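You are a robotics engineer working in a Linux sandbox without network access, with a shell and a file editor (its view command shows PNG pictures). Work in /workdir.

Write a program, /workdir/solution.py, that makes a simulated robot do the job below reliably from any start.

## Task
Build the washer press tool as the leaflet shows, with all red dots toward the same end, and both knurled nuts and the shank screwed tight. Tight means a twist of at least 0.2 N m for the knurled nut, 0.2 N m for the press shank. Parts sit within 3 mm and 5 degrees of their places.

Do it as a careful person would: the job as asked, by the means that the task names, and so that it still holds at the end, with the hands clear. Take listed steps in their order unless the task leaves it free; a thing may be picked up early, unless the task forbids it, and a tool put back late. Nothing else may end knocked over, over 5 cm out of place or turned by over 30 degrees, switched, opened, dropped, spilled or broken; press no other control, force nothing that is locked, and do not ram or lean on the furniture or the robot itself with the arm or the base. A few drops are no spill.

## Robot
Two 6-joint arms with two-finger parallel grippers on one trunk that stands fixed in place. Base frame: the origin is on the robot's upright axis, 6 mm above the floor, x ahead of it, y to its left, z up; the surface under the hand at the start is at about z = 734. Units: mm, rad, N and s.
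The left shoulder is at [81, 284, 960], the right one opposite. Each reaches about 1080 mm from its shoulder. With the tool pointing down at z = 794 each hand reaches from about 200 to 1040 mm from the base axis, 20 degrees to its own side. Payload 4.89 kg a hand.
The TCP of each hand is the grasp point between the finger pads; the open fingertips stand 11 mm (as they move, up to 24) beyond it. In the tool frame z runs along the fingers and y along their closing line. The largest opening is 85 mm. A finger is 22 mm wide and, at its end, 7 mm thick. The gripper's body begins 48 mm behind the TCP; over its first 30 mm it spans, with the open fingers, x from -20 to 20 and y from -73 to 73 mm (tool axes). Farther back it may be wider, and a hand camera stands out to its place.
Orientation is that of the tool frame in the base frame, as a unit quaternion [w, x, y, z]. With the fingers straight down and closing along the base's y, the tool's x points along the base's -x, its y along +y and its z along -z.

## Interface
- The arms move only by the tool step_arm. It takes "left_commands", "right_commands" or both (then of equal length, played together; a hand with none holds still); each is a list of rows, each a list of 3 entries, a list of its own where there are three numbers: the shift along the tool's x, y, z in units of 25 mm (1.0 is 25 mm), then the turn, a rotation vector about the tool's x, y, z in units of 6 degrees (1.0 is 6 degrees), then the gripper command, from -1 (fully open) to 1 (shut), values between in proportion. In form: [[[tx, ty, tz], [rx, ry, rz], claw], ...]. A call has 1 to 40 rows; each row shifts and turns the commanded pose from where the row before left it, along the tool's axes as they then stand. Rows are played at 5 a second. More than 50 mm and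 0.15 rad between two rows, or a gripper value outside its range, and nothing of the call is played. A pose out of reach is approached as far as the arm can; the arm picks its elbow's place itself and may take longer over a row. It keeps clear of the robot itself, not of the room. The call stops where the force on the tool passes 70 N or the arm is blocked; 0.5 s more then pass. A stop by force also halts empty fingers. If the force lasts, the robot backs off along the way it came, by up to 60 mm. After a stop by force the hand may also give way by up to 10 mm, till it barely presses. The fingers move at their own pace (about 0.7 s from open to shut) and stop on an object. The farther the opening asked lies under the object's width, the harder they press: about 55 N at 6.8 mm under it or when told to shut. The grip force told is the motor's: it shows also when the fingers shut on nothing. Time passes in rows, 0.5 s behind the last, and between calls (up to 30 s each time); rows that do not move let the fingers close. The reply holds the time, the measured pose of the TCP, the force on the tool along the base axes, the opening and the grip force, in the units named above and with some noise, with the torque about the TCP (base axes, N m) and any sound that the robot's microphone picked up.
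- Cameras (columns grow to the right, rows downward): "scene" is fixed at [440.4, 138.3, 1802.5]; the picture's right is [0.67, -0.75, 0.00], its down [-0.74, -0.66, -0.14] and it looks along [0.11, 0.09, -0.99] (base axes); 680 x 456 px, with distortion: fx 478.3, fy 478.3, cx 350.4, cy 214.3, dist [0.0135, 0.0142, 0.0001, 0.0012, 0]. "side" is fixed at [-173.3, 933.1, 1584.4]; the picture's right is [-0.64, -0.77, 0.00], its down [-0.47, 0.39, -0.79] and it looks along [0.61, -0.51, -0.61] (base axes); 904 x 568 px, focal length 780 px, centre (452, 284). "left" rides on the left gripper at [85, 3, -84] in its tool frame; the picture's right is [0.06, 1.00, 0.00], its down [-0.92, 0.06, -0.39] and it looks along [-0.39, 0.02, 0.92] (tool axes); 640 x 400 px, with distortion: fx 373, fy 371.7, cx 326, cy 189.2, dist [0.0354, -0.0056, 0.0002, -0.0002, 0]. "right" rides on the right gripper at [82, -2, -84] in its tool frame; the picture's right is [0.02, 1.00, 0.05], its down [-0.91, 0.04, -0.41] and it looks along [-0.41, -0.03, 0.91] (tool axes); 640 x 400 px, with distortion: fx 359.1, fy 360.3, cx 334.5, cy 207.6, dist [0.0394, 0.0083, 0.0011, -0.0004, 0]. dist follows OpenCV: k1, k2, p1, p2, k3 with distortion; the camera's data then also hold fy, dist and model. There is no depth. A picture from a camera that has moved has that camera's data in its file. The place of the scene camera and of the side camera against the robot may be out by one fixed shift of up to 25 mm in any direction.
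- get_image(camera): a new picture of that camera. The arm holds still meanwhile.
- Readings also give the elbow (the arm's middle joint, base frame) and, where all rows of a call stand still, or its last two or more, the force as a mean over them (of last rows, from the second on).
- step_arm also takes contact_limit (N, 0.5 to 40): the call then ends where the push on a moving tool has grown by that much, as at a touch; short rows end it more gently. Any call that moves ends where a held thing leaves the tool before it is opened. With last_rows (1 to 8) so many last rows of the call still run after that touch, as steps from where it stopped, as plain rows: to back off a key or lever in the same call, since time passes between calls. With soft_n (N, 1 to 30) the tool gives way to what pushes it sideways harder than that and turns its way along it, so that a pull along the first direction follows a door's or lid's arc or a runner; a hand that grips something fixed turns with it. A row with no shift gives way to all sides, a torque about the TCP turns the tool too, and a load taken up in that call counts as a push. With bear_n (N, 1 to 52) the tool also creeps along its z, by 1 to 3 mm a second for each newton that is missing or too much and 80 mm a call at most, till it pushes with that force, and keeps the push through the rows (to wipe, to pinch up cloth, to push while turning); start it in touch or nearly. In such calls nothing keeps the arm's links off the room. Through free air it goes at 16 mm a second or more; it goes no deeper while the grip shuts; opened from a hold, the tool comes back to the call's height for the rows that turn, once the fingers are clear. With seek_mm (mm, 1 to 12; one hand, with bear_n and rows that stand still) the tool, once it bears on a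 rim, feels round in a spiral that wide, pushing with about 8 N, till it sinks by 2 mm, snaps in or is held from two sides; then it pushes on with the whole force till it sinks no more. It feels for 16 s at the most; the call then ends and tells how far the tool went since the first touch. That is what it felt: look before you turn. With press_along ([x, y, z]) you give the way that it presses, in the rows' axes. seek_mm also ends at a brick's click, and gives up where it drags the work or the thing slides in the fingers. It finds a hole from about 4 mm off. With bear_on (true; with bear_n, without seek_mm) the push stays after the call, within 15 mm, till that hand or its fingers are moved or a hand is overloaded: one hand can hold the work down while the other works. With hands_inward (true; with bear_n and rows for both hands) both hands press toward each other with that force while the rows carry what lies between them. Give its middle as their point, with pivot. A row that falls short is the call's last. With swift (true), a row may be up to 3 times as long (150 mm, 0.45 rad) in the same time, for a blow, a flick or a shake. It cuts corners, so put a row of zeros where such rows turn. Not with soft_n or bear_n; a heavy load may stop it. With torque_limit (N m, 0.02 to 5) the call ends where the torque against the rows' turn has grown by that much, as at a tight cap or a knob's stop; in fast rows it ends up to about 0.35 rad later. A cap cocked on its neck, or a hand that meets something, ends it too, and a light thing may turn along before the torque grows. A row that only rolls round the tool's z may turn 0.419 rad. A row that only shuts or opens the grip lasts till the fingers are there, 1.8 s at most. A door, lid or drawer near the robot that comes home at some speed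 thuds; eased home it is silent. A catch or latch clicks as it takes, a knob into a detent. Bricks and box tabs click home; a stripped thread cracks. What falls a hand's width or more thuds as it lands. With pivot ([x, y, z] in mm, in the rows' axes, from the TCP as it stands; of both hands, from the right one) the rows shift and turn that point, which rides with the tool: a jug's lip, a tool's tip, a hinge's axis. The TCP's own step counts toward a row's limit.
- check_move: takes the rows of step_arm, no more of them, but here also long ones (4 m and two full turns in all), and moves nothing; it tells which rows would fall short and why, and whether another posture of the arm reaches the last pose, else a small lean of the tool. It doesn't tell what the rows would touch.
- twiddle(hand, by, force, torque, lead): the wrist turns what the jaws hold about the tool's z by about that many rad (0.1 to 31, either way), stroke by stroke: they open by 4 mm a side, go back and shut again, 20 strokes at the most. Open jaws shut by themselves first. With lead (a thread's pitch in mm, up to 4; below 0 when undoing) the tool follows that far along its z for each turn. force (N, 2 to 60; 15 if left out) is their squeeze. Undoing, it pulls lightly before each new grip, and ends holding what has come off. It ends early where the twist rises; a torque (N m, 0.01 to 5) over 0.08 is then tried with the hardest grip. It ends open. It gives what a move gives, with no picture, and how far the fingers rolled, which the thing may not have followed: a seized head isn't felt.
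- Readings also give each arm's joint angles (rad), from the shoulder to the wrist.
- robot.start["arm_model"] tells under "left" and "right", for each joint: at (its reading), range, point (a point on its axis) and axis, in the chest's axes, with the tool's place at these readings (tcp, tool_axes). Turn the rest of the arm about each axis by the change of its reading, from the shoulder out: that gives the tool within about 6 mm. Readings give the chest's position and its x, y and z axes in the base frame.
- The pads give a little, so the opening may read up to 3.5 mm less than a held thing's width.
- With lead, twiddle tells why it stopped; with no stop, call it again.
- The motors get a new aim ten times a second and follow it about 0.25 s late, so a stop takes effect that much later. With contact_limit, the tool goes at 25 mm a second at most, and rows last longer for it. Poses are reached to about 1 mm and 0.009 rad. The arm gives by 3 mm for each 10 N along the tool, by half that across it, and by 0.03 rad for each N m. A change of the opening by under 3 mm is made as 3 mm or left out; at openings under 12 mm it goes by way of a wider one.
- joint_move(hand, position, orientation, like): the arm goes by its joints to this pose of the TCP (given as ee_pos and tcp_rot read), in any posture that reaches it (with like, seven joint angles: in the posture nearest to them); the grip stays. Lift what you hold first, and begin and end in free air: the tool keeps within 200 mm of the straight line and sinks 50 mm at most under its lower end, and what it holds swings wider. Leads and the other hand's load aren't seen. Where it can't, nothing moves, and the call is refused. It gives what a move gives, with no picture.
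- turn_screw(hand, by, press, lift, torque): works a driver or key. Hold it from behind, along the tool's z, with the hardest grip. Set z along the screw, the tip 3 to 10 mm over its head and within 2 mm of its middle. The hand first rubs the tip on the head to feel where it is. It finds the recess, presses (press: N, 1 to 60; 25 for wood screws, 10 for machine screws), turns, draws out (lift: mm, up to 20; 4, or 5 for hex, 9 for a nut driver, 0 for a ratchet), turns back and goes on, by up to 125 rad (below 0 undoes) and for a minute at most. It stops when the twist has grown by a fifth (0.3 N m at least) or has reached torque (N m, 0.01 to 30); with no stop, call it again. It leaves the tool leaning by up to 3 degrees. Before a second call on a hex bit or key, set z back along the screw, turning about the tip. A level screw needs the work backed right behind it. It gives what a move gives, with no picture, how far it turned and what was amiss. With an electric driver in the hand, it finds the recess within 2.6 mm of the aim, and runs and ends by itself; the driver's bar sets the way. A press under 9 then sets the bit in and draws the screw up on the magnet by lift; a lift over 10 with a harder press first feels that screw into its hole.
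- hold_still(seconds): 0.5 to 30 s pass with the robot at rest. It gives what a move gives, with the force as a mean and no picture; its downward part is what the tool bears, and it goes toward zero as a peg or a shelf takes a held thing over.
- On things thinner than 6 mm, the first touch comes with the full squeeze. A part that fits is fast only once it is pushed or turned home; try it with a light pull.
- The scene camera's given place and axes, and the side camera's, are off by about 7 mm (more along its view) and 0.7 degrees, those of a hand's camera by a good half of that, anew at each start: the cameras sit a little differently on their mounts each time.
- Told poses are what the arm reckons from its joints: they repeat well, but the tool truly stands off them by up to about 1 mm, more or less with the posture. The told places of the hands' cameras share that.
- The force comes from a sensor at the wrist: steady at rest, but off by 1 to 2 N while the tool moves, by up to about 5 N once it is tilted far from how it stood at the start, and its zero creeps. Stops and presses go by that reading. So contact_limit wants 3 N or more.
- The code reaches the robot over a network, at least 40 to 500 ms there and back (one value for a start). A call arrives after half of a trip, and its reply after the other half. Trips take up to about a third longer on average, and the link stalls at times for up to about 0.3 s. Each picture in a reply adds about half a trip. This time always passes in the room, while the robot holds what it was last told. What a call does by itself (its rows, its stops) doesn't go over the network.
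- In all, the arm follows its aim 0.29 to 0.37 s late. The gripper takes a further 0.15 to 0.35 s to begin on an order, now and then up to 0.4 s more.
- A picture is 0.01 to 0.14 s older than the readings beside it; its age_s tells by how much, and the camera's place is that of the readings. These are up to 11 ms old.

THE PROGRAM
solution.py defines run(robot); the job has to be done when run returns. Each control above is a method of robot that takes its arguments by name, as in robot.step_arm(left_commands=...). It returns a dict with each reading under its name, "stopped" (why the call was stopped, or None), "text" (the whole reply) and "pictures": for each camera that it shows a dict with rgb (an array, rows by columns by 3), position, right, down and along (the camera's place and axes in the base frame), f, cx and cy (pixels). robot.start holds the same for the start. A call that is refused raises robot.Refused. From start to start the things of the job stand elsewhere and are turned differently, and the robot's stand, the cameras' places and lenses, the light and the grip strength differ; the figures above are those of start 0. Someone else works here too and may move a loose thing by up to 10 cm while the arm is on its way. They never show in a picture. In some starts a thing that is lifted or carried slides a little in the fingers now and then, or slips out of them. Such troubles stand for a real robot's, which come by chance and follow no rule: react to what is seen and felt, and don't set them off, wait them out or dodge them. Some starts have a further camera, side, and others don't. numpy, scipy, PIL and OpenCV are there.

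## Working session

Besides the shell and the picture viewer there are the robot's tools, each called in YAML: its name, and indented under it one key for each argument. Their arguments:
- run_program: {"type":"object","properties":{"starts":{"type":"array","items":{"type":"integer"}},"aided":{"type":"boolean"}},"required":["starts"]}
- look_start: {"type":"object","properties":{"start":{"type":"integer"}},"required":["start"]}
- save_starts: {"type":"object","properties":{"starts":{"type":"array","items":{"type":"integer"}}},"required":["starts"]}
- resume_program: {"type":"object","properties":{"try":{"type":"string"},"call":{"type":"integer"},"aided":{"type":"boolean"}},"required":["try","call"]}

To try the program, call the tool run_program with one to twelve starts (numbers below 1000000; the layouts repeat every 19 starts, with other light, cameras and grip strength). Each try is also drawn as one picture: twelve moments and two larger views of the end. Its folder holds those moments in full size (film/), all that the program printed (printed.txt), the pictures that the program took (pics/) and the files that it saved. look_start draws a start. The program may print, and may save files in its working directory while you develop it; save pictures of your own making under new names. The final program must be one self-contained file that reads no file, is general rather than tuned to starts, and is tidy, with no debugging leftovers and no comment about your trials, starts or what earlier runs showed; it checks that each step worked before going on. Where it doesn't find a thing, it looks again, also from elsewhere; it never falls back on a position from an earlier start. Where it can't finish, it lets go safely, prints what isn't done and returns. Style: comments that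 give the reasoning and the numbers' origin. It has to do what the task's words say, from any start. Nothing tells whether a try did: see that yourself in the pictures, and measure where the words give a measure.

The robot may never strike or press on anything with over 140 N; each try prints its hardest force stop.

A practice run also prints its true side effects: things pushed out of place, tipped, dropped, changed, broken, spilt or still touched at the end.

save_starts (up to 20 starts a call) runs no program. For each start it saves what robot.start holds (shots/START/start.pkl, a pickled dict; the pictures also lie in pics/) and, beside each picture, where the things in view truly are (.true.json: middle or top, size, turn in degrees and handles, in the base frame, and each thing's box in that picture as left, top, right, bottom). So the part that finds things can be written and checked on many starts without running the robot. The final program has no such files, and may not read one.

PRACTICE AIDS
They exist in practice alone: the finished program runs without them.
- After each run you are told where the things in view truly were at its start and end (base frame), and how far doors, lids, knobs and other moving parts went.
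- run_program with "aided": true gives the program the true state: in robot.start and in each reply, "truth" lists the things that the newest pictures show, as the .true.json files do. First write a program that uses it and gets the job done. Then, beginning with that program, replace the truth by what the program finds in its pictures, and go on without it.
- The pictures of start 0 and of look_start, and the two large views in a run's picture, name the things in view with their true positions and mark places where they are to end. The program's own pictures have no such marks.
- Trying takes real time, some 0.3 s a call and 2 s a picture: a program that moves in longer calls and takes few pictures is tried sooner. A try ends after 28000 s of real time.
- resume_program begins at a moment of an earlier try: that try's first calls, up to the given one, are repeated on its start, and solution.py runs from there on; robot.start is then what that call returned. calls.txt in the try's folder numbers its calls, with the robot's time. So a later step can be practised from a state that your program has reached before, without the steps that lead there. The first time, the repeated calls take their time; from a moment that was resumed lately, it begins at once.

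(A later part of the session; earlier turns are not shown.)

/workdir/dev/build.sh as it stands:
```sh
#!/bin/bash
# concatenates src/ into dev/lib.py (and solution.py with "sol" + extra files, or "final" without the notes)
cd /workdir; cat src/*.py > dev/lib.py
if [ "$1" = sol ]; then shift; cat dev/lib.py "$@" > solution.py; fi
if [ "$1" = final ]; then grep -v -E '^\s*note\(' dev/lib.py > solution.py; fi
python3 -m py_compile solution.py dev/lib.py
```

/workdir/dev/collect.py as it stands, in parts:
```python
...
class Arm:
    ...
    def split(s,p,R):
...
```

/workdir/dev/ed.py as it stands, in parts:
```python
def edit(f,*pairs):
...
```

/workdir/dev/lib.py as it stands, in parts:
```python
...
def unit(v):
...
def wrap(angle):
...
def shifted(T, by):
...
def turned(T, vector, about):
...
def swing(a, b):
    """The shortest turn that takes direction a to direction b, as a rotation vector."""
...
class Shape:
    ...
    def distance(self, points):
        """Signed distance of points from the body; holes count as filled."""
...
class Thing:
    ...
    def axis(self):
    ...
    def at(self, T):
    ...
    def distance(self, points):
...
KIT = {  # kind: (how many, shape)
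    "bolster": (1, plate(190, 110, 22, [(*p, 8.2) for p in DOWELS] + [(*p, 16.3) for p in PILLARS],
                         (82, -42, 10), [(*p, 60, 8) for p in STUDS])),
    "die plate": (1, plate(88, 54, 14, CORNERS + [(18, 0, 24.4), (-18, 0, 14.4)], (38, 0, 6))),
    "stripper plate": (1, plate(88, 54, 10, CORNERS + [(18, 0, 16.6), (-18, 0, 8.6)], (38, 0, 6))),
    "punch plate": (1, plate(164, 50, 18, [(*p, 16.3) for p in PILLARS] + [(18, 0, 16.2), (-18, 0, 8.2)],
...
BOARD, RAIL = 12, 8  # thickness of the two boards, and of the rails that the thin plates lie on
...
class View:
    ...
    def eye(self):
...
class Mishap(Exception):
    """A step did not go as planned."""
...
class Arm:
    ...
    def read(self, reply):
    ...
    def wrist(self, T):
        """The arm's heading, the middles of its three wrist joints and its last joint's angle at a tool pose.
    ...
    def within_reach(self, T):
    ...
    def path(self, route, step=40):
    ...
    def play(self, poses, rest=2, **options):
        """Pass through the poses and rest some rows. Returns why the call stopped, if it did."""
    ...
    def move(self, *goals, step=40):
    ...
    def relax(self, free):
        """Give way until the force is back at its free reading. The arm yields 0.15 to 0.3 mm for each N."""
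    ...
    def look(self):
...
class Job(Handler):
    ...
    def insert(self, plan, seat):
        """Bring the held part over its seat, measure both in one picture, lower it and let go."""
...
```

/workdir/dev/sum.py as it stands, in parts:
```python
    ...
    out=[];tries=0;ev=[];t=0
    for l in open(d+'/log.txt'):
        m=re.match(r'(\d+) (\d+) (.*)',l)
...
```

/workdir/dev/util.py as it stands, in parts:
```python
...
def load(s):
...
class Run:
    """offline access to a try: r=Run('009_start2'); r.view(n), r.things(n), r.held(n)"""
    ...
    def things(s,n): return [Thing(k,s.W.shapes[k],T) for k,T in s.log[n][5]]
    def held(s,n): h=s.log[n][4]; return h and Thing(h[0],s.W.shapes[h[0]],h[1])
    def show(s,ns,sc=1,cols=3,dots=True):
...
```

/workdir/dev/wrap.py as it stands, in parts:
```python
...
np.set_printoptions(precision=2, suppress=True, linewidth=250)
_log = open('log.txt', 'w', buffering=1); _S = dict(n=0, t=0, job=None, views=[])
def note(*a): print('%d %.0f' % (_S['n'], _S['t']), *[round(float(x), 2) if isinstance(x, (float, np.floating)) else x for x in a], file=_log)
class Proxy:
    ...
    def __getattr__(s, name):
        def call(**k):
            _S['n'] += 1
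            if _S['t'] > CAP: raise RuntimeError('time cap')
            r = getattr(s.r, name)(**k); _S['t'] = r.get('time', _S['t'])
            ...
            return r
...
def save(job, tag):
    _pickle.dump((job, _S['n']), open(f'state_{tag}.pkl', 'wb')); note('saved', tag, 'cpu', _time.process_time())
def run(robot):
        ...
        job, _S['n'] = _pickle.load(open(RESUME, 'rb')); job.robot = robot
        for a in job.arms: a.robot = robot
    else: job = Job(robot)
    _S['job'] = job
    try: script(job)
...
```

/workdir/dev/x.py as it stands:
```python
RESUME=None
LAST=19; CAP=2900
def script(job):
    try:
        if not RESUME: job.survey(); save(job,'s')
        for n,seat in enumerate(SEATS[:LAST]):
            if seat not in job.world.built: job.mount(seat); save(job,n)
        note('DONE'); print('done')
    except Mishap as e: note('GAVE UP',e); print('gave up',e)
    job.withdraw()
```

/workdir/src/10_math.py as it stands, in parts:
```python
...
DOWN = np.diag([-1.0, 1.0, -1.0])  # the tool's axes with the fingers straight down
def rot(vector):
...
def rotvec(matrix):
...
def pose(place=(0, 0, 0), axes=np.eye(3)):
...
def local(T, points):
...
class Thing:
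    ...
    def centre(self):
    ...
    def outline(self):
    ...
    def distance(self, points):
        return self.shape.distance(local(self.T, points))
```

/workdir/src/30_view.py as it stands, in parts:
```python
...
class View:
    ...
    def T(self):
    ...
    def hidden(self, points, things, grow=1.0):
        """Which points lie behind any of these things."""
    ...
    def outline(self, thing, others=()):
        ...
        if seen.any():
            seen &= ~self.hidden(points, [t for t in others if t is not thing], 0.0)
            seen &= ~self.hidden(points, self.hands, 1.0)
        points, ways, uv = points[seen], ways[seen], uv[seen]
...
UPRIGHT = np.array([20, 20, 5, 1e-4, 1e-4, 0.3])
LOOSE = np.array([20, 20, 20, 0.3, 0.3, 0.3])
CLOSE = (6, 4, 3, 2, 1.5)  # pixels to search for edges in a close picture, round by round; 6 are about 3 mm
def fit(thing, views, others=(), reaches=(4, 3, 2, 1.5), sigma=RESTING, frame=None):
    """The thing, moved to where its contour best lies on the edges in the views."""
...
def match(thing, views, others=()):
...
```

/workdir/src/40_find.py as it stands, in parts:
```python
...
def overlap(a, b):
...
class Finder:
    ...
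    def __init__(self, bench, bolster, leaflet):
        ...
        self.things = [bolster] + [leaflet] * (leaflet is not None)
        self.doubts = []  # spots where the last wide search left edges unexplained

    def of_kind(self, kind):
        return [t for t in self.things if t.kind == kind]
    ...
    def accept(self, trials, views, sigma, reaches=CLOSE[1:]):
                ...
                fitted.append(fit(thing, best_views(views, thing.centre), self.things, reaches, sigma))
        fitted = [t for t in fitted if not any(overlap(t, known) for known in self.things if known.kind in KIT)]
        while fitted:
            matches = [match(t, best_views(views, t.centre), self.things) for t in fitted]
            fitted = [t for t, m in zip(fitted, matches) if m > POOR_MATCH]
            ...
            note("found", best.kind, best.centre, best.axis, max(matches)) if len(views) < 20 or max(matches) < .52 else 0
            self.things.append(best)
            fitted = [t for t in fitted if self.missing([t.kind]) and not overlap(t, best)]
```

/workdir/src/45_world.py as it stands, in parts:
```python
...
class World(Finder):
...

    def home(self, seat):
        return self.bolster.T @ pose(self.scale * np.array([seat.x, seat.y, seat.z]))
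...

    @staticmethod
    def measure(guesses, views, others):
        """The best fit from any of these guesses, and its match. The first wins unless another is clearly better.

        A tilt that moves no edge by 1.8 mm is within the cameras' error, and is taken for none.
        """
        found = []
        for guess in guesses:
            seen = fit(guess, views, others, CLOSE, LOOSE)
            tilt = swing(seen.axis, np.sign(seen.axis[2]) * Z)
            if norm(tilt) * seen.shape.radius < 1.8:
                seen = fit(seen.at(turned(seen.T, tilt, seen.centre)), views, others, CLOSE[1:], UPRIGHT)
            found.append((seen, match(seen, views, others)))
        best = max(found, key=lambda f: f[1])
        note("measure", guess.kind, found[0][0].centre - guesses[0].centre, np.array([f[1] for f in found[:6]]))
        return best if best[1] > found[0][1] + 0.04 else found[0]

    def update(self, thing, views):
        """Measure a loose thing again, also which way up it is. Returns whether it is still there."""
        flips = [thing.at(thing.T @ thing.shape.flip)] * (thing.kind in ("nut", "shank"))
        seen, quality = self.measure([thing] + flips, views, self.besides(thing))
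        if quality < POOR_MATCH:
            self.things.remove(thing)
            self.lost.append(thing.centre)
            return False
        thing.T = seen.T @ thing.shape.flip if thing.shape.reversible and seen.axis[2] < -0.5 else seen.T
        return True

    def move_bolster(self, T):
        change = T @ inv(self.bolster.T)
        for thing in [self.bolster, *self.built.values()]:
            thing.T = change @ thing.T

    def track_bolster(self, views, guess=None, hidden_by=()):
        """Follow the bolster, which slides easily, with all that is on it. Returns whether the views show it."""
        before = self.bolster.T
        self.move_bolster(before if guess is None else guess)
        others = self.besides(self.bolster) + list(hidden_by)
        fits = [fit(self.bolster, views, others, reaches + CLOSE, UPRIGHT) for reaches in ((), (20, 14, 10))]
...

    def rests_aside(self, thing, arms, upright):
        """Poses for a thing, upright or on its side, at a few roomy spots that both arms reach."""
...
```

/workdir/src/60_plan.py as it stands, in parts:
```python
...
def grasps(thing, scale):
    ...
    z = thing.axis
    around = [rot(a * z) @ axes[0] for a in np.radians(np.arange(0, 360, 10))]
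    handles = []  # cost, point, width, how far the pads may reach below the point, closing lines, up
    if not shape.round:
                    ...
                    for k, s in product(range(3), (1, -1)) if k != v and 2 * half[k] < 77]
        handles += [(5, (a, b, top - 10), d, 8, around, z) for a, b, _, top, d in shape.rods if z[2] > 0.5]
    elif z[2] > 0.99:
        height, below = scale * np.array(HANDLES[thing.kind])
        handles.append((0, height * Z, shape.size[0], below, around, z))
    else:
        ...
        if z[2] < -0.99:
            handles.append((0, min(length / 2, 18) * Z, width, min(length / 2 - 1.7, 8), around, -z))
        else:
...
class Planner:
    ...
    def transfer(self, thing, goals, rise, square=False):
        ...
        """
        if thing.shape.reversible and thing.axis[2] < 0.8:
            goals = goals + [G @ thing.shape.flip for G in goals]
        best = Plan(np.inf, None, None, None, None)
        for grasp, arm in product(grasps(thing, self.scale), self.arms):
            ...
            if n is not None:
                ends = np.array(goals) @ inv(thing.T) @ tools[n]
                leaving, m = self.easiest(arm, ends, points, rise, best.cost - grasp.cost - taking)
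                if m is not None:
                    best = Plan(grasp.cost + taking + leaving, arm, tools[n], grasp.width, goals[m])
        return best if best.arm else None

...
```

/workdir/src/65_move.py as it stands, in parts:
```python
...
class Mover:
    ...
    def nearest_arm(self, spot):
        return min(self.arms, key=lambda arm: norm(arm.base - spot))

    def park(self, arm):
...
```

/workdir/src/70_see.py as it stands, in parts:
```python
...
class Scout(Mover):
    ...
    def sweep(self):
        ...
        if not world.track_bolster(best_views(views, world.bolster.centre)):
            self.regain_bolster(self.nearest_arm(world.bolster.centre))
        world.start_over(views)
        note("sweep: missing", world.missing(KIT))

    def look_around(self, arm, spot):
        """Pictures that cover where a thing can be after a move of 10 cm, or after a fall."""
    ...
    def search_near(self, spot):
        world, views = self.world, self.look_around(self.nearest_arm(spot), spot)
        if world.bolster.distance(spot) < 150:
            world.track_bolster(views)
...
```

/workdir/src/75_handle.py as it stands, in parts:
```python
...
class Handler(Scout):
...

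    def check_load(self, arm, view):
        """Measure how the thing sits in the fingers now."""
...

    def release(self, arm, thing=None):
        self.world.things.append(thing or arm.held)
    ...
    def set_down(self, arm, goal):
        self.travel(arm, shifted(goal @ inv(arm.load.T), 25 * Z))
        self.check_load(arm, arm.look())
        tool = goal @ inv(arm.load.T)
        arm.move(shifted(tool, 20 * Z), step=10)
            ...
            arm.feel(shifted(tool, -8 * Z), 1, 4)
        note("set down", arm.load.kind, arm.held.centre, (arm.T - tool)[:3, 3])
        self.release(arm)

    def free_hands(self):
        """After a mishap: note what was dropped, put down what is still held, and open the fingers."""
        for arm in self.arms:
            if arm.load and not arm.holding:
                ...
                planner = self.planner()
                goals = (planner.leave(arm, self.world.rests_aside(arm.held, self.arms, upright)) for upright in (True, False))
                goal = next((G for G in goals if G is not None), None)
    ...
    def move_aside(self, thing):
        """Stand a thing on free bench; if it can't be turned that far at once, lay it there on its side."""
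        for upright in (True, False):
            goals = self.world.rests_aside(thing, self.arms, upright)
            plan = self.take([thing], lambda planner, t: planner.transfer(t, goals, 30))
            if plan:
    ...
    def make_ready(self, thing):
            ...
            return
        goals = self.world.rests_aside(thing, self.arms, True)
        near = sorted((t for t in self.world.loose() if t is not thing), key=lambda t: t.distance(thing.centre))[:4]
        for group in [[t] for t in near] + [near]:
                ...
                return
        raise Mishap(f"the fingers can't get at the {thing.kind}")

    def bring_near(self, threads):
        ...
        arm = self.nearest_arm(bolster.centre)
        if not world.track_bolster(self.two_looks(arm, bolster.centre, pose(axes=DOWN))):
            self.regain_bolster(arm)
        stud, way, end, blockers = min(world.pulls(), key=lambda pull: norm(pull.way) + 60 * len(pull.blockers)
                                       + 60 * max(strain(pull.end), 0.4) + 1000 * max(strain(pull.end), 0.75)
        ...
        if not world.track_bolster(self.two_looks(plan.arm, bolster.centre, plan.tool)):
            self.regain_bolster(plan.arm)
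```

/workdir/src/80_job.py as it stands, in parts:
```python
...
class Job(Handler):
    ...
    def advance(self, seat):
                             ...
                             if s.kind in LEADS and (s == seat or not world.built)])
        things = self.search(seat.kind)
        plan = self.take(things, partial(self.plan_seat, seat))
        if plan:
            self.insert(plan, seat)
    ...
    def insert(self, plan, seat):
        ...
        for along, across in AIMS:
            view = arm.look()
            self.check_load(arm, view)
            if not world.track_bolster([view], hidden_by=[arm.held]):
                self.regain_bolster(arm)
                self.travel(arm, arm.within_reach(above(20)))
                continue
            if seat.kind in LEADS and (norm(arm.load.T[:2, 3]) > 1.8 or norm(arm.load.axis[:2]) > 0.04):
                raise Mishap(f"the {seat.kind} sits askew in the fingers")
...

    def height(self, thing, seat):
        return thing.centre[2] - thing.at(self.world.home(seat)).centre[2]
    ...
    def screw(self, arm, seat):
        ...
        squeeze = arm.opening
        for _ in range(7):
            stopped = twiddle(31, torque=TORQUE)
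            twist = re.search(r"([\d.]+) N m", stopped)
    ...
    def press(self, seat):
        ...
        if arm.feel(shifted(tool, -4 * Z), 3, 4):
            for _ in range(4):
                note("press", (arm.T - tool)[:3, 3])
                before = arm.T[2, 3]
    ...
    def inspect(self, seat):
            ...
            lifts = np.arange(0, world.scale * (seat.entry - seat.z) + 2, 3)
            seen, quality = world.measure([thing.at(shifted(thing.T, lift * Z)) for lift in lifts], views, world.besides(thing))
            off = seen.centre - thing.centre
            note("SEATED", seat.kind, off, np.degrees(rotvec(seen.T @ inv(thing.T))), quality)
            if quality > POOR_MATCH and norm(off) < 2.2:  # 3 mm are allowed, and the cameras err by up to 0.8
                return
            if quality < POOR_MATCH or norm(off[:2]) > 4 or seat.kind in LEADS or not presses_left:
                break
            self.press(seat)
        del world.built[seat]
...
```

View /workdir/dev/a.jpg

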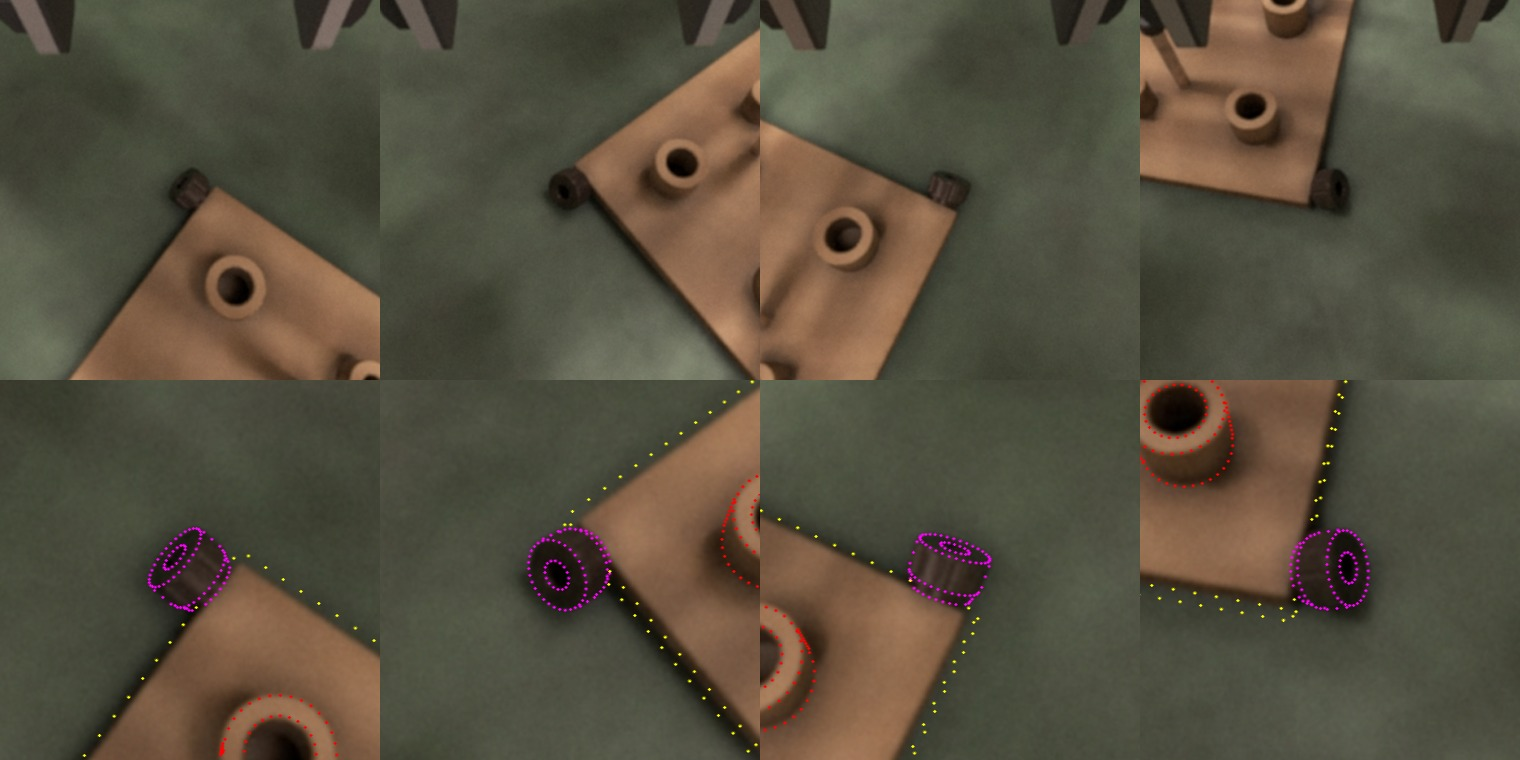

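```bash
cd /workdir && cat dev/ed.py && cat dev/t8.py && cat > /tmp/e.py <<'E'
import sys; sys.path.insert(0,'/workdir/dev')
from ed import edit
edit('src/30_view.py',
'''            seen &= ~self.hidden(points, [t for t in others if t is not thing], 0.0)
''','''            # The rays end 2 mm early, or else a face that is flush with its surroundings might count as hidden.
            seen &= ~self.hidden(points + 2 * unit(self.eye - points), [t for t in others if t is not thing], 0.0)
''')
edit('src/40_find.py',
'''        self.doubts = []  # spots where the last wide search left edges unexplained
''','''        self.doubts = []  # spots where the last wide search left edges unexplained
        self.rails = []  # the middle of each pair of rails that a plate was found on
''',
'''        fitted = [t for t in fitted if not any(overlap(t, known) for known in self.things if known.kind in KIT)]
''','''        fitted = [t for t in fitted if not any(overlap(t, known) for known in self.things if known.kind in KIT)
                  and not self.is_rail(t)]
''',
'''            self.things.append(best)
            fitted = [t for t in fitted if self.missing([t.kind]) and not overlap(t, best)]
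''','''            self.things.append(best)
            if not best.shape.round and abs(best.T[2, 3] - self.level - self.scale * (BOARD + RAIL)) < 2:
                self.rails.append(best.T[:3, 3])
            fitted = [t for t in fitted if self.missing([t.kind]) and not overlap(t, best)]

    def is_rail(self, thing):
        """A rail, 10 mm beside its pair's middle, has the very outline of a thin pin that lies on the board."""
        return (thing.kind in ("dowel", "small punch") and abs(thing.axis[2]) < 0.5
                and any(thing.distance(middle) < 16 for middle in self.rails))
''')
edit('src/45_world.py',
('''    @staticmethod
    def measure(''','''    def move_bolster('''),
'''    @staticmethod
    def measure(guesses, views, others, sigma=LOOSE):
        """The best fit from any of these guesses, and its match. The first wins unless another is clearly better.

        A tilt that moves no edge by 1.8 mm is within the cameras' error, and is taken for none.
        """
        found = []
        for guess in guesses:
            seen = fit(guess, views, others, CLOSE, sigma)
            tilt = swing(seen.axis, np.copysign(1, seen.axis[2]) * Z)
            if norm(tilt) * seen.shape.radius < 1.8:
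                seen = fit(seen.at(turned(seen.T, tilt, seen.centre)), views, others, CLOSE[1:], UPRIGHT)
            found.append((seen, match(seen, views, others)))
        best = max(found, key=lambda f: f[1])
        note("measure", guess.kind, found[0][0].centre - guesses[0].centre, np.array([f[1] for f in found[:9]]))
        return best if best[1] > found[0][1] + 0.04 else found[0]

    def update(self, thing, views):
        """Measure a loose thing again, also which way up it is. Returns whether it is still there.

        A pin's flanks fit anywhere along its length, so the ends of a lying one are sought from several starts.
        """
        poses = [thing.T] + [thing.T @ thing.shape.flip] * (thing.shape.round and not thing.shape.reversible)
        slides = [0] + [4, -4, 8, -8, 12, -12] * bool(thing.shape.round and abs(thing.axis[2]) < 0.8)
        guesses = [thing.at(shifted(T, slide * thing.axis)) for T in poses for slide in slides]
        seen, quality = self.measure(guesses, views, self.besides(thing))
        if quality < POOR_MATCH:
            self.forget(thing)
            return False
        thing.T = seen.T @ thing.shape.flip if thing.shape.reversible and seen.axis[2] < 0 else seen.T
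        return True

    def forget(self, thing):
        self.things.remove(thing)
        self.lost.append(thing.centre)

''',
'''guess=None, hidden_by=()):''','''guess=None):''',
'''self.besides(self.bolster) + list(hidden_by)''','''self.besides(self.bolster)''')
E
python3 /tmp/e.py; grep -n "def move_bolster" src/45_world.py
```

```text
def edit(f,*pairs):
    f='/workdir/'+f; s=open(f).read()
    for a,b in zip(pairs[::2],pairs[1::2]):
        if isinstance(a,tuple):
            i=s.index(a[0]); j=s.index(a[1],i) if a[1] else len(s); s=s[:i]+b+s[j:]
        else:
            assert s.count(a)==1,(s.count(a),a); s=s.replace(a,b)
    open(f,'w').write(s)
from util import *
for s in map(int,sys.argv[1:]):
    V,W,tr=loadw(s,True); J=Job(FakeRobot); J.world=W; k=W.scale; out=''; t0=time.time()
    views=[v for v in V if v.tag=='survey']; keep=W.things; W.find=lambda *a:0; W.start_over(views); W.things=keep
    th=[k*np.array([q.x,q.y,q.entry+45]) for q in SEATS if q.kind in LEADS]
    strain=lambda T:max(min(a.strain(pose(p,DOWN)) for a in J.arms) for p in apply(T,th))
    D=lambda p:f'{p.arm.side[0]}{p.cost:.1f}/{np.degrees(np.arccos(min(1,-p.tool[2,2]))):.0f}' if p else 'X'
    if strain(W.bolster.T)>=.85:
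        P=min(W.pulls(),key=lambda pull: norm(pull.way)+60*len(pull.blockers)+60*max(strain(pull.end),.4)+1000*max(strain(pull.end),.75)+40*(norm(pull.way)>46))
        out+=f' PULL {P.way} {strain(W.bolster.T):.2f}>{strain(P.end):.2f} {[t.kind for t in P.blockers]} {D(J.planner(W.bolster).transfer(P.stud,[shifted(P.stud.T,P.way)],30))}'; W.move_bolster(P.end)
    for seat in SEATS:
        for _ in range(3):
            P=[(p.cost if p else 99,p,t) for t in W.loose(seat.kind) for p in [J.plan_seat(seat,J.planner(t),t)]]
            if not P: break
            c,p,t=min(P,key=lambda x:x[0])
            if c>2.5: out+=f' {seat.kind}:'+D(p)
            if p:
                t.T=W.home(seat); W.built[seat]=t
                if seat.kind=='dowel' or seat.short:
                    a,T=J.planner(t).touch(apply(t.T,t.shape.size[2]*Z),0,30)
                    if a is None or T[2,2]>-.999: out+=f' press-{seat.kind}:{a and T[2,2].round(2)}'
                break
            for up in (True,False):
                p=J.planner(t).transfer(t,W.rests_aside(t,J.arms,up),30); out+=' aside:'+D(p)
                if p: t.T=p.goal; out+=str(t.centre[:2].round()); break
    print(s,'%.0fs'%(time.time()-t0),out,flush=True)
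73:    def move_bolster(self, T):
```

```bash
cd /workdir && cat > /tmp/e.py <<'E'
import sys; sys.path.insert(0,'/workdir/dev')
from ed import edit
edit('src/45_world.py',
('''    def rests_aside(''',None),
'''    def roomy_spots(self, thing, arms):
        """Three spots of bare mat that both arms reach, with room for a thing and the fingers round it."""
        room = np.min([self.room] + [t.distance(self.spots + 5 * Z) for t in self.things], axis=0)
        reach = np.max([norm((self.spots - arm.base)[:, :2], axis=1) for arm in arms], axis=0)
        score = (np.minimum(room, thing.shape.radius + 50) - 0.4 * np.maximum(reach - 820, 0)
                 - 0.02 * norm(self.spots - thing.centre, axis=1) - 1000 * (room < thing.shape.radius + 5))
        for _ in range(3):
            spot = self.spots[score.argmax()]
            score[norm(self.spots - spot, axis=1) < 40] -= 50
            yield spot

    def rests_aside(self, thing, arms):
        """Lists of poses in which a thing can be let go on free bench, the most useful list first.

        Best is upright. A ring or nut also falls upright from a tilt of up to 45 degrees. What can't be turned
        that far in one go is left a quarter turn from upright, and at worst it is only brought into the open.
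        """
        shape, axes, tilt = thing.shape, thing.T[:3, :3], norm(swing(thing.axis, Z))
        hinges = [unit(np.cross(thing.axis, Z))] if abs(thing.axis[2]) < 0.99 else around(thing)

        def tilted(angle):
            return [rot((tilt - angle) * hinge) @ axes for hinge in hinges]

        ways = [([np.eye(3)], 0)]  # the thing's axes, and the gap under it
        if shape.round and shape.size[2] <= shape.size[0]:
            ways += [(tilted(angle), gap) for angle in (0.25, 0.5, np.pi / 2) if angle < tilt - 0.3 for gap in (0, 4)]
        elif tilt > 1:
            ways += [(tilted(np.pi / 2) if shape.round else [rot(s * np.pi / 2 * Y) for s in (1, -1)], 0)]
        spots = list(self.roomy_spots(thing, arms))
        for choices, gap in ways + [([axes], 0)]:
            posed = [thing.at(pose(axes=rot(spin * Z) @ a)) for a in choices for spin in np.radians(np.arange(0, 360, 15))]
            feet = [(*t.centre[:2], t.outline[:, 2].min() - gap) for t in posed]
            yield [shifted(t.T, spot - foot) for spot in spots for t, foot in zip(posed, feet)]

''',
'''    def home(self, seat):''','''    def on_bolster(self, thing):
        return self.bolster.distance(np.r_[thing.centre[:2], self.level + 10]) < 0

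    def home(self, seat):''')
edit('src/10_math.py',
'''        return self.shape.distance(local(self.T, points))
''','''        return self.shape.distance(local(self.T, points))


def around(thing):
    """Directions across a thing's z, every 10 degrees."""
    return [rot(a * thing.axis) @ thing.T[:3, 0] for a in np.radians(np.arange(0, 360, 10))]

''')
edit('src/60_plan.py',
'''    around = [rot(a * z) @ axes[0] for a in np.radians(np.arange(0, 360, 10))]
''','',
'd, 8, around, z)','d, 8, around(thing), z)',
'below, around, z))','below, around(thing), z))',
'8), around, -z))','8), around(thing), -z))',
'''                ends = np.array(goals) @ inv(thing.T) @ tools[n]
                leaving, m = self.easiest(arm, ends, points, rise, best.cost - grasp.cost - taking)
                if m is not None:
                    best = Plan(grasp.cost + taking + leaving, arm, tools[n], grasp.width, goals[m])
''','''                ends = goals @ inv(thing.T) @ tools[n]
                level = np.abs(ends[:, 2, 1]) < abs(tools[n][2, 1]) + 0.1  # no finger much lower than the other
                leaving, m = self.easiest(arm, ends[level], points, rise, best.cost - grasp.cost - taking)
                if m is not None:
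                    best = Plan(grasp.cost + taking + leaving, arm, tools[n], grasp.width, goals[level][m])
''',
'''        if thing.shape.reversible and thing.axis[2] < 0.8:
            goals = goals + [G @ thing.shape.flip for G in goals]
''','''        goals = np.array(goals)
        if thing.shape.reversible and thing.axis[2] < 0.8:
            goals = np.vstack([goals, goals @ thing.shape.flip])
''')
edit('src/70_see.py',
'''            self.regain_bolster(self.nearest_arm(world.bolster.centre))
''','''            self.regain_bolster()
''',
('''    def look_around(''','''        if world.bolster.distance(spot) < 150'''),
'''    def look_around(self, spot):
        """Pictures that cover where a thing can be after a move of 10 cm, or after a fall."""
        arm, spot = self.nearest_arm(spot), np.r_[spot[:2], self.world.level]
        facing = arm.wrist(pose(spot, DOWN))[0]
        return [self.look_at(arm, spot + rot(facing * Z) @ (x, y, 0), facing + roll, SURVEY_HEIGHT)
                for x, y, roll in ((-80, -80, 0), (80, -80, 0), (0, -40, 1.3), (0, 40, -1.3), (80, 80, 0), (-80, 80, 0))]

    def regain_bolster(self):
        views = self.look_around(self.world.bolster.centre)
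        if not self.world.track_bolster(views, self.world.moved_bolster(views)):
            raise Mishap("the bolster is no longer in sight")

    def search_near(self, spot):
        world, views = self.world, self.look_around(spot)
''')
edit('src/65_move.py',
'''        return min(self.arms, key=lambda arm: norm(arm.base - spot))
''','''        """The arm to look at a spot with; a load would be in its camera's way."""
        return min(self.arms, key=lambda arm: (arm.load is not None, norm(arm.base - spot)))
''')
edit('src/75_handle.py',
('''    def check_load(''','''    def release('''),
'''    def check_load(self, arm):
        """Measure how the thing sits in the fingers now. Returns the picture."""
        if not arm.holding:
            raise Mishap(f"the {arm.load.kind} slipped out of the fingers")
        view = arm.look()
        T, quality = self.fit_load(arm, view, arm.first_hold, SAGGED)
        note("load now", arm.load.at(T).centre - arm.load.at(arm.first_hold).centre, np.degrees(rotvec(T @ inv(arm.first_hold)))[1], quality)
        if quality > 0.85 * arm.load_match and norm((T - arm.first_hold)[:3, 3]) < 1.6:
            T = self.fit_load(arm, view, arm.first_hold, GRIPPED)[0]
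        else:
            starts = [shifted(turned(arm.first_hold, pitch * Y, 15 * Z), (x, 0, z))
                      for x, z, pitch in product((-5, 0, 5), (-5, 0, 5, 10), (-0.4, -0.2, 0, 0.2, 0.4))]
            sags = [shifted(arm.first_hold, z * arm.T[2, :3]) for z in range(-15, 10, 3)]
            for sigma, tries, luck in ((SAGGED, sags, 0.06), (SWUNG, starts, 0.13)):  # luck: what freedom alone gains
                best = max((self.fit_load(arm, view, start, sigma, (10,) + CLOSE) for start in tries), key=lambda f: f[1])
                note("load far", arm.load.at(best[0]).centre - arm.load.at(arm.first_hold).centre, np.degrees(rotvec(best[0] @ inv(arm.first_hold)))[1], best[1])
                if best[1] > quality + luck:
                    T, quality = best
                    note("SLID")
        arm.load.T = T
        view.hands.append(arm.held)
        return view

''',
'''        self.check_load(arm, arm.look())
''','''        self.check_load(arm)
''',
'''        note("set down", arm.load.kind, arm.held.centre, (arm.T - tool)[:3, 3])
        self.release(arm)
''','''        note("set down", arm.load.kind, arm.held.centre, (arm.T - tool)[:3, 3])
        thing = arm.held
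        self.release(arm, thing)
        if np.abs(goal[2, :3]).max() < 0.99 and abs(goal[2, 2]) > 0.1:  # let go aslant, it topples
            self.world.forget(thing)
''',
'''(planner.leave(arm, self.world.rests_aside(arm.held, self.arms, upright)) for upright in (True, False))''',
'''(planner.leave(arm, rests) for rests in self.world.rests_aside(arm.held, self.arms))''',
'''        """Stand a thing on free bench; if it can't be turned that far at once, lay it there on its side."""
        for upright in (True, False):
            goals = self.world.rests_aside(thing, self.arms, upright)
''','''        """Put a thing on free bench, as nearly upright as it can be turned."""
        for goals in self.world.rests_aside(thing, self.arms):
''',
'''        goals = self.world.rests_aside(thing, self.arms, True)
        near''','''        *_, goals = self.world.rests_aside(thing, self.arms)
        near''',
'''        raise Mishap(f"the fingers can't get at''','''        self.world.forget(thing)  # perhaps it was misjudged
        raise Mishap(f"the fingers can't get at''',
'''pose(axes=DOWN))):
            self.regain_bolster(arm)''','''pose(axes=DOWN))):
            self.regain_bolster()''',
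'''self.regain_bolster(plan.arm)''','''self.regain_bolster()''')
edit('src/80_job.py',
'''        things = self.search(seat.kind)
''','''        things = self.search(seat.kind)
        things = list(filter(world.on_bolster, things)) or things  # one that fell there is in the way
''',
'''            view = arm.look()
            self.check_load(arm, view)
            if not world.track_bolster([view], hidden_by=[arm.held]):
                self.regain_bolster(arm)
                self.travel(arm, arm.within_reach(above(20)))
                continue
''','''            if not world.track_bolster(self.look_past_load(arm)):
                self.regain_bolster()
                self.travel(arm, arm.within_reach(above(20)))
                world.track_bolster(self.look_past_load(arm))
''',
'''    def height(self, thing, seat):''','''    def look_past_load(self, arm):
        """Pictures of the bolster under a held part; from both sides, if less than 30 cm of its edges show."""
        views, here = [self.check_load(arm)], arm.aim
        if len(views[0].outline(self.world.bolster, self.world.things)[0]) * self.world.bolster.shape.spacing < 300:
            for side in (-50, 50):
                arm.move(arm.within_reach(shifted(here, side * self.world.bolster.T[:3, 1])))
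                views.append(self.check_load(arm))
            arm.move(here)
        return views

    def height(self, thing, seat):''',
'''                self.regain_bolster(arm)
                views''','''                self.regain_bolster()
                views''',
'''            seen, quality = world.measure([thing.at(shifted(thing.T, lift * Z)) for lift in lifts], views, world.besides(thing))
''','''            # A round part's seat keeps it upright, and too little of it shows to tell a tilt.
            seen, quality = world.measure([thing.at(shifted(thing.T, lift * Z)) for lift in lifts], views,
                                          world.besides(thing), UPRIGHT if thing.shape.round else LOOSE)
''')
E
python3 /tmp/e.py; dev/build.sh; cat > dev/q.py <<'E'
from util import *
import re
for s in (0,1,3,4,5,6,8,11,12):
    r=Run(f'013_start{s}'); W=r.W; ns=sorted(r.log); out=[]; vis={}
    for l in open(r.d+'/log.txt'):
        m=re.match(r'(\d+) \d+ SEATED (\w+ ring|\w+ punch|dowel|nut|shank) ',l)
        if m:
            n=int(m[1]); V=[r.view(k) for k in ns[ns.index(n)-1:ns.index(n)+1]]; th=r.things(n)
            W.things=th; W.bolster=th[0]; W.built={i:t for i,t in enumerate(th[1:]) if W.on_bolster(t)}; W.track_bolster(V)
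            t=[t for t in th if t.kind==m[2]][-1]
            seen,q=W.measure([t.at(shifted(t.T,z*Z)) for z in range(0,16,3)],V,W.besides(t),UPRIGHT)
            out.append(f'{m[2][:7]} {norm(seen.centre-t.centre):.1f}/{q:.2f}')
    for n in ns:
        h=r.held(n)
        if h is not None and n<760:
            th=r.things(n)
            if th[0].distance(np.r_[h.centre[:2],W.level+10])<0:
                vis.setdefault(h.kind,len(r.view(n).outline(th[0],th+[h])[0]))
    print(s,', '.join(out)); print('   ',vis)
E
cd dev && OMP_NUM_THREADS=1 timeout 500 python3 q.py
```

```text
0 dowel 1.0/0.55, dowel 1.2/0.52, large r 0.6/0.58, small r 0.4/0.67
    {'dowel': 237, 'die plate': 105, 'large ring': 248, 'small ring': 118, 'strip guide': 110, 'stripper plate': 71, 'nut': 172}
1 dowel 1.1/0.51, dowel 1.5/0.56, large r 0.5/0.68, small r 1.0/0.63, nut 0.8/0.67, nut 0.6/0.64
    {'dowel': 336, 'die plate': 88, 'large ring': 244, 'small ring': 223, 'strip guide': 88, 'stripper plate': 66, 'nut': 189, 'pillar': 173, 'spring': 159, 'punch plate': 0}
3 dowel 1.3/0.50, dowel 1.4/0.47, large r 0.7/0.57, small r 0.9/0.55, nut 1.0/0.61
    {'dowel': 280, 'die plate': 97, 'large ring': 236, 'small ring': 213, 'strip guide': 128, 'stripper plate': 86, 'nut': 184}
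4 dowel 1.4/0.55, dowel 1.7/0.53, large r 0.5/0.71, small r 0.7/0.72
    {'dowel': 261, 'die plate': 119, 'large ring': 251, 'small ring': 224, 'strip guide': 102, 'stripper plate': 105, 'nut': 203}
5 dowel 1.4/0.62, dowel 1.1/0.54, large r 0.7/0.67, small r 0.3/0.64, nut 0.5/0.65, nut 0.4/0.62, large p 0.6/0.61, small p 0.5/0.54, shank 1.1/0.59
    {'dowel': 279, 'die plate': 122, 'large ring': 224, 'small ring': 209, 'strip guide': 107, 'stripper plate': 108, 'nut': 168, 'pillar': 157, 'spring': 156, 'punch plate': 46, 'large punch': 113, 'small punch': 66, 'backing plate': 98, 'shank': 96}
6 dowel 1.1/0.53, dowel 0.9/0.55, large r 0.7/0.66, small r 0.9/0.61, small r 0.5/0.65, small r 0.7/0.64, nut 0.8/0.63, nut 0.4/0.63, large p 0.4/0.59, large p 1.2/0.60, small p 0.6/0.54, small p 1.3/0.56, small p 1.6/0.58, small p 1.4/0.15, small p 1.3/0.53, shank 0.5/0.63
    {'dowel': 335, 'die plate': 96, 'large ring': 237, 'small ring': 211, 'strip guide': 148, 'stripper plate': 64, 'nut': 182, 'pillar': 176, 'spring': 165, 'punch plate': 46, 'large punch': 120, 'small punch': 105}
8 dowel 0.8/0.56, dowel 1.8/0.50, large r 0.7/0.59, small r 1.3/0.56
    {'dowel': 269, 'die plate': 71, 'large ring': 212, 'small ring': 219}
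11 dowel 0.6/0.59, dowel 0.5/0.58, large r 0.6/0.66, small r 0.8/0.65, nut 1.1/0.61, nut 0.9/0.63, large p 0.6/0.60, small p 0.6/0.56, small p 1.1/0.58, shank 0.5/0.58
    {'dowel': 273, 'die plate': 81, 'large ring': 255, 'small ring': 228, 'strip guide': 145, 'stripper plate': 111, 'nut': 186, 'pillar': 180, 'spring': 156, 'punch plate': 107, 'large punch': 126, 'small punch': 78, 'backing plate': 72, 'shank': 102}
12 dowel 1.3/0.54, dowel 4.3/0.44, dowel 1.7/0.48, large r 0.1/0.69, small r 0.6/0.71, small r 0.6/0.70, nut 0.4/0.66
    {'dowel': 320, 'die plate': 115, 'large ring': 229, 'small ring': 210, 'strip guide': 113, 'stripper plate': 86, 'nut': 168}
```

```bash
cd /workdir && python3 - <<'E'
import re,glob,numpy as np,collections
np.set_printoptions(precision=2,suppress=True)
D=collections.defaultdict(list)
for f in glob.glob('runs/013_*/log.txt'):
    for l in open(f):
        m=re.match(r'\d+ \d+ SEATED ([a-z ]+) \[(.*?)\] \[(.*?)\] (.*)',l)
        if m and float(m[4])>.42: D[m[1]].append([*map(float,m[2].split()),*map(float,m[3].split()),float(m[4])])
for k,v in D.items(): v=np.array(v); print(k,len(v),np.median(v,0),np.abs(v).max(0),v[:,6].min())
E
grep -h -A3 "press \[" runs/013_start{0,1,3,4,12}/log.txt | grep -E "press|SEATED" | head -40 | cut -c1-120
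```

```text
dowel 20 [-0.71 -0.22 -0.49  0.    0.    0.    0.54] [1.42 1.96 3.65 0.01 0.01 0.03 0.62] 0.43
die plate 9 [-0.02  0.02 -0.13  0.    0.    0.    0.78] [0.24 0.36 0.59 0.01 0.01 0.48 0.82] 0.67
large ring 9 [ 0.    0.    0.02  0.01  0.   -0.06  0.57] [1.05 0.65 0.72 6.43 9.53 0.62 0.68] 0.52
small ring 7 [-0.13 -0.18  0.47  0.    0.    0.01  0.6 ] [0.92 0.66 2.85 3.13 9.45 0.58 0.64] 0.44
strip guide 16 [-0.01  0.1  -0.28  0.    0.   -0.04  0.77] [0.57 0.54 1.09 1.54 2.35 0.37 0.79] 0.68
stripper plate 8 [ 0.17 -0.1  -0.12  0.    0.   -0.08  0.83] [0.39 0.29 0.33 0.01 0.01 0.22 0.86] 0.73
nut 10 [-0.31  0.14  0.54  0.    0.   -0.01  0.64] [0.55 0.72 0.84 0.01 0.   0.05 0.67] 0.61
pillar 8 [-0.07  0.06 -0.47  0.01  0.   -0.01  0.56] [0.29 0.27 0.87 0.01 0.   0.03 0.59] 0.54
spring 8 [-0.22  0.19 -0.09  0.01  0.    0.01  0.7 ] [0.86 0.63 0.33 0.01 0.   0.05 0.75] 0.66
punch plate 3 [ 0.36 -0.17 -0.1   0.01  0.    0.26  0.76] [0.9  0.31 0.16 0.01 0.   0.3  0.77] 0.75
large punch 4 [ 0.84  1.42  0.72  3.33 -2.   -0.01  0.6 ] [1.34 2.02 0.95 4.45 3.24 0.24 0.62] 0.58
small punch 7 [-0.13  0.27  0.69  2.03 -0.51 -0.06  0.56] [2.98 3.55 1.13 7.55 4.81 0.12 0.59] 0.54
backing plate 3 [ 0.21  0.07 -0.45  0.01  0.    0.03  0.77] [0.24 0.42 0.47 0.01 0.   0.14 0.77] 0.76
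shank 3 [ 0.   -0.03 -0.44  0.01  0.    0.03  0.54] [0.55 0.47 0.94 0.01 0.   0.08 0.59] 0.54
114 253 press [-0.02  0.04  0.54]
115 256 press [0.48 0.74 0.34]
116 258 pressed [-0.82 -0.86  0.24] [-1.6 -2.4 53.2]
154 344 press [-0.29 -0.46  3.47]
155 346 press [-0.59 -0.26  0.37]
156 349 pressed [-1.89 -0.36  0.37] [ 0.1 -2.3 51.8]
119 228 press [-0.87  0.19  8.98]
120 230 press [1.83 0.19 6.28]
121 232 press [-0.27 -0.41  4.38]
122 235 press [-1.47  0.29  1.68]
123 237 pressed [-2.07  1.09 -0.72] [-0.9  1.5 52.4]
157 301 press [ 0.05 -0.08  9.15]
158 304 press [2.65 0.42 5.65]
159 306 press [2.25 0.02 5.15]
160 308 press [ 1.55 -0.08  4.35]
161 311 pressed [0.75 0.22 2.15] [-0.7 -0.5 49.1]
124 245 press [-0.71  0.12  3.97]
125 247 pressed [-0.81  0.22 -0.93] [-3.8  1.4 47.8]
179 354 press [ 0.71  0.16 -0.26]
180 356 pressed [ 0.91  0.16 -1.56] [-1.4 -0.8 50.6]
115 266 press [ 0.11  0.35 -0.54]
116 269 pressed [ 1.01  0.05 -0.74] [-1.8  0.8 50.4]
146 340 press [ 0.57  0.47 -0.15]
147 342 pressed [ 0.97  0.47 -0.95] [-1.6  1.  53. ]
115 229 press [-0.21  0.04  8.58]
116 231 press [2.49 1.34 6.98]
117 234 press [1.99 0.54 6.48]
118 236 press [0.89 0.44 5.38]
119 239 pressed [-0.21 -0.56  0.18] [-1.1  0.  48. ]
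154 316 press [0.36 0.8  7.49]
155 319 press [ 4.16 -0.9   5.69]
156 321 press [ 3.66 -0.9   5.49]
157 324 press [ 2.66 -1.2   4.79]
158 326 pressed [ 0.36 -0.8   3.19] [ 1.   0.2 50.7]
168 346 press [-0.62  0.61  3.48]
169 348 press [1.28 1.11 1.18]
170 351 pressed [ 0.58  2.41 -1.22] [ 0.5  1.3 51.6]
260 524 press [-0.9  -0.45  0.66]
261 526 pressed [-0.7  -0.45  0.56] [ 0.   1.3 50.4]
```

```bash
cd /workdir && cat > /tmp/e.py <<'E'
import sys; sys.path.insert(0,'/workdir/dev')
from ed import edit
edit('src/80_job.py',
'''            if quality > POOR_MATCH and norm(off) < 2.2:  # 3 mm are allowed, and the cameras err by up to 0.8
                return
            if quality < POOR_MATCH or norm(off[:2]) > 4 or seat.kind in LEADS or not presses_left:
                break
''','''            there, last = quality > POOR_MATCH and norm(off[:2]) < 3, seat.kind in LEADS or not presses_left
            if there and off[2] < (2.5 if last else 1.6):  # 3 mm are allowed, and the cameras err by up to 1
                return
            if last or not there:
                break
''',
'''            for _ in range(4):
                note("press"''','''            for _ in range(7):
                note("press"''')
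edit('dev/wrap.py',
"if _S['t'] > CAP:","if _S['t'] > CAP or _time.time() - _T0 > 60 * WALL:",
"_log = open","_T0 = _time.time()\n_log = open",
"'cpu', _time.process_time())","'cpu', _time.process_time(), 'wall min', (_time.time() - _T0) / 60)",
"        for a in job.arms: a.robot = robot\n","        for a in job.arms: a.robot = robot\n        job.world.__dict__.setdefault('rails', [])\n")
E
python3 /tmp/e.py; sed -i 's/CAP=2900/CAP=3500; WALL=110/' dev/x.py
cat > dev/y.py <<'E'
RESUME='/workdir/runs/013_start0/state_7.pkl'; CAP=3000; WALL=30
def script(job):
    def lower(self,arm,seat,entry,short):
        st=lambda tag:note(tag,local(self.world.home(seat),arm.held.T[:3,3]),arm.force,arm.torque,'roll',arm.wrist(arm.T)[2],'w',arm.width,'wall',_time.time()-_T0)
        def steps(tag,v,n,lim=7):
            for _ in range(n):
                arm.play([shifted(arm.aim,v)],3); st(tag)
                if abs(arm.force[2])>lim and arm.force[2]*v[2]<0: break
        st('above'); arm.play([shifted(arm.aim,2*Z)],3); st('above')
        steps('down',-1*Z,9); steps('up',Z,9,9); steps('down',-1*Z,10,3)
        arm.play([arm.aim@pose(axes=rot(a*Z)) for a in np.arange(1,8)*.3],bear_n=6); st('rolled')
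        steps('up',Z,7,7); arm.relax(np.zeros(3)); st('relaxed')
        r=self.robot.twiddle(hand=arm.side,by=6,lead=1.25,torque=.35); arm.read(r); st('tw'); note({k:v for k,v in r.items() if not k.startswith(('left','right','text','pict'))})
        raise RuntimeError('end')
    Job.lower=lower
    job.mount(SEATS[8])
E
dev/build.sh sol dev/wrap.py dev/y.py
```

```text
(no output)
```

resume_program:
  try: "013_start0"
  call: 314

```text
start 0: the program ran to its end; ended at 821 s after 54 calls; force stops 0; side effects: none; picture: runs/014_start0/film.png
truly, at the start (base frame, mm): press tool bolster middle [648.0, 178.0, 765.0], turned -94.0 degrees; die plate middle [569.0, 524.0, 762.0], turned -43.0 degrees; stripper plate middle [653.0, 446.0, 760.0], turned 50.0 degrees; punch plate middle [712.0, 583.0, 763.0], turned 131.0 degrees; backing plate middle [442.0, 466.0, 754.0], turned 137.0 degrees; locating dowel middle [592.0, -17.0, 770.0], turned -148.0 degrees; small die ring middle [569.0, -4.0, 753.0], turned 141.0 degrees; strip guide middle [604.0, 401.0, 759.0], turned -43.0 degrees; guide pillar middle [795.0, 27.0, 803.0], turned 144.0 degrees; urethane spring middle [547.0, 209.0, 765.0], turned 67.0 degrees; small punch middle [732.0, -125.0, 778.0], turned 85.0 degrees; locating dowel middle [578.0, -43.0, 770.0], turned 171.0 degrees; large die ring middle [532.0, 75.0, 741.0], turned -24.0 degrees; strip guide middle [571.0, 366.0, 759.0], turned -43.0 degrees; guide pillar middle [804.0, -13.0, 803.0], turned -23.0 degrees; urethane spring middle [746.0, -34.0, 777.0], turned -145.0 degrees
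truly, at the end (base frame, mm): press tool bolster middle [648.0, 177.0, 765.0], turned -94.0 degrees; die plate middle [648.0, 177.0, 764.0], turned -94.0 degrees; stripper plate middle [648.0, 178.0, 784.0], turned -94.0 degrees; punch plate middle [712.0, 583.0, 763.0], turned 131.0 degrees; backing plate middle [442.0, 466.0, 754.0], turned 137.0 degrees; locating dowel middle [630.0, 213.0, 768.0], turned -122.0 degrees; small die ring middle [650.0, 196.0, 764.0], turned -175.0 degrees; strip guide middle [628.0, 179.0, 775.0], turned -94.0 degrees; guide pillar middle [795.0, 27.0, 803.0], turned 144.0 degrees; urethane spring middle [547.0, 209.0, 765.0], turned 67.0 degrees; small punch middle [732.0, -125.0, 778.0], turned 85.0 degrees; locating dowel middle [667.0, 142.0, 768.0], turned 176.0 degrees; large die ring middle [647.0, 159.0, 764.0], turned -10.0 degrees; strip guide middle [669.0, 176.0, 775.0], turned -94.0 degrees; guide pillar middle [804.0, -13.0, 803.0], turned -23.0 degrees; urethane spring middle [746.0, -34.0, 777.0], turned -145.0 degrees
solution.py", line 1753, in mount
    self.advance(seat)
    ~~~~~~~~~~~~^^^^^^
  File "solution.py", line 1771, in advance
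    self.insert(plan, seat)
    ~~~~~~~~~~~^^^^^^^^^^^^
  File "solution.py", line 1806, in insert
    if self.lower(arm, seat, entry, short):
       ~~~~~~~~~~^^^^^^^^^^^^^^^^^^^^^^^^^
  File "solution.py", line 2000, in lower
    raise RuntimeError('end')
RuntimeError: end
```

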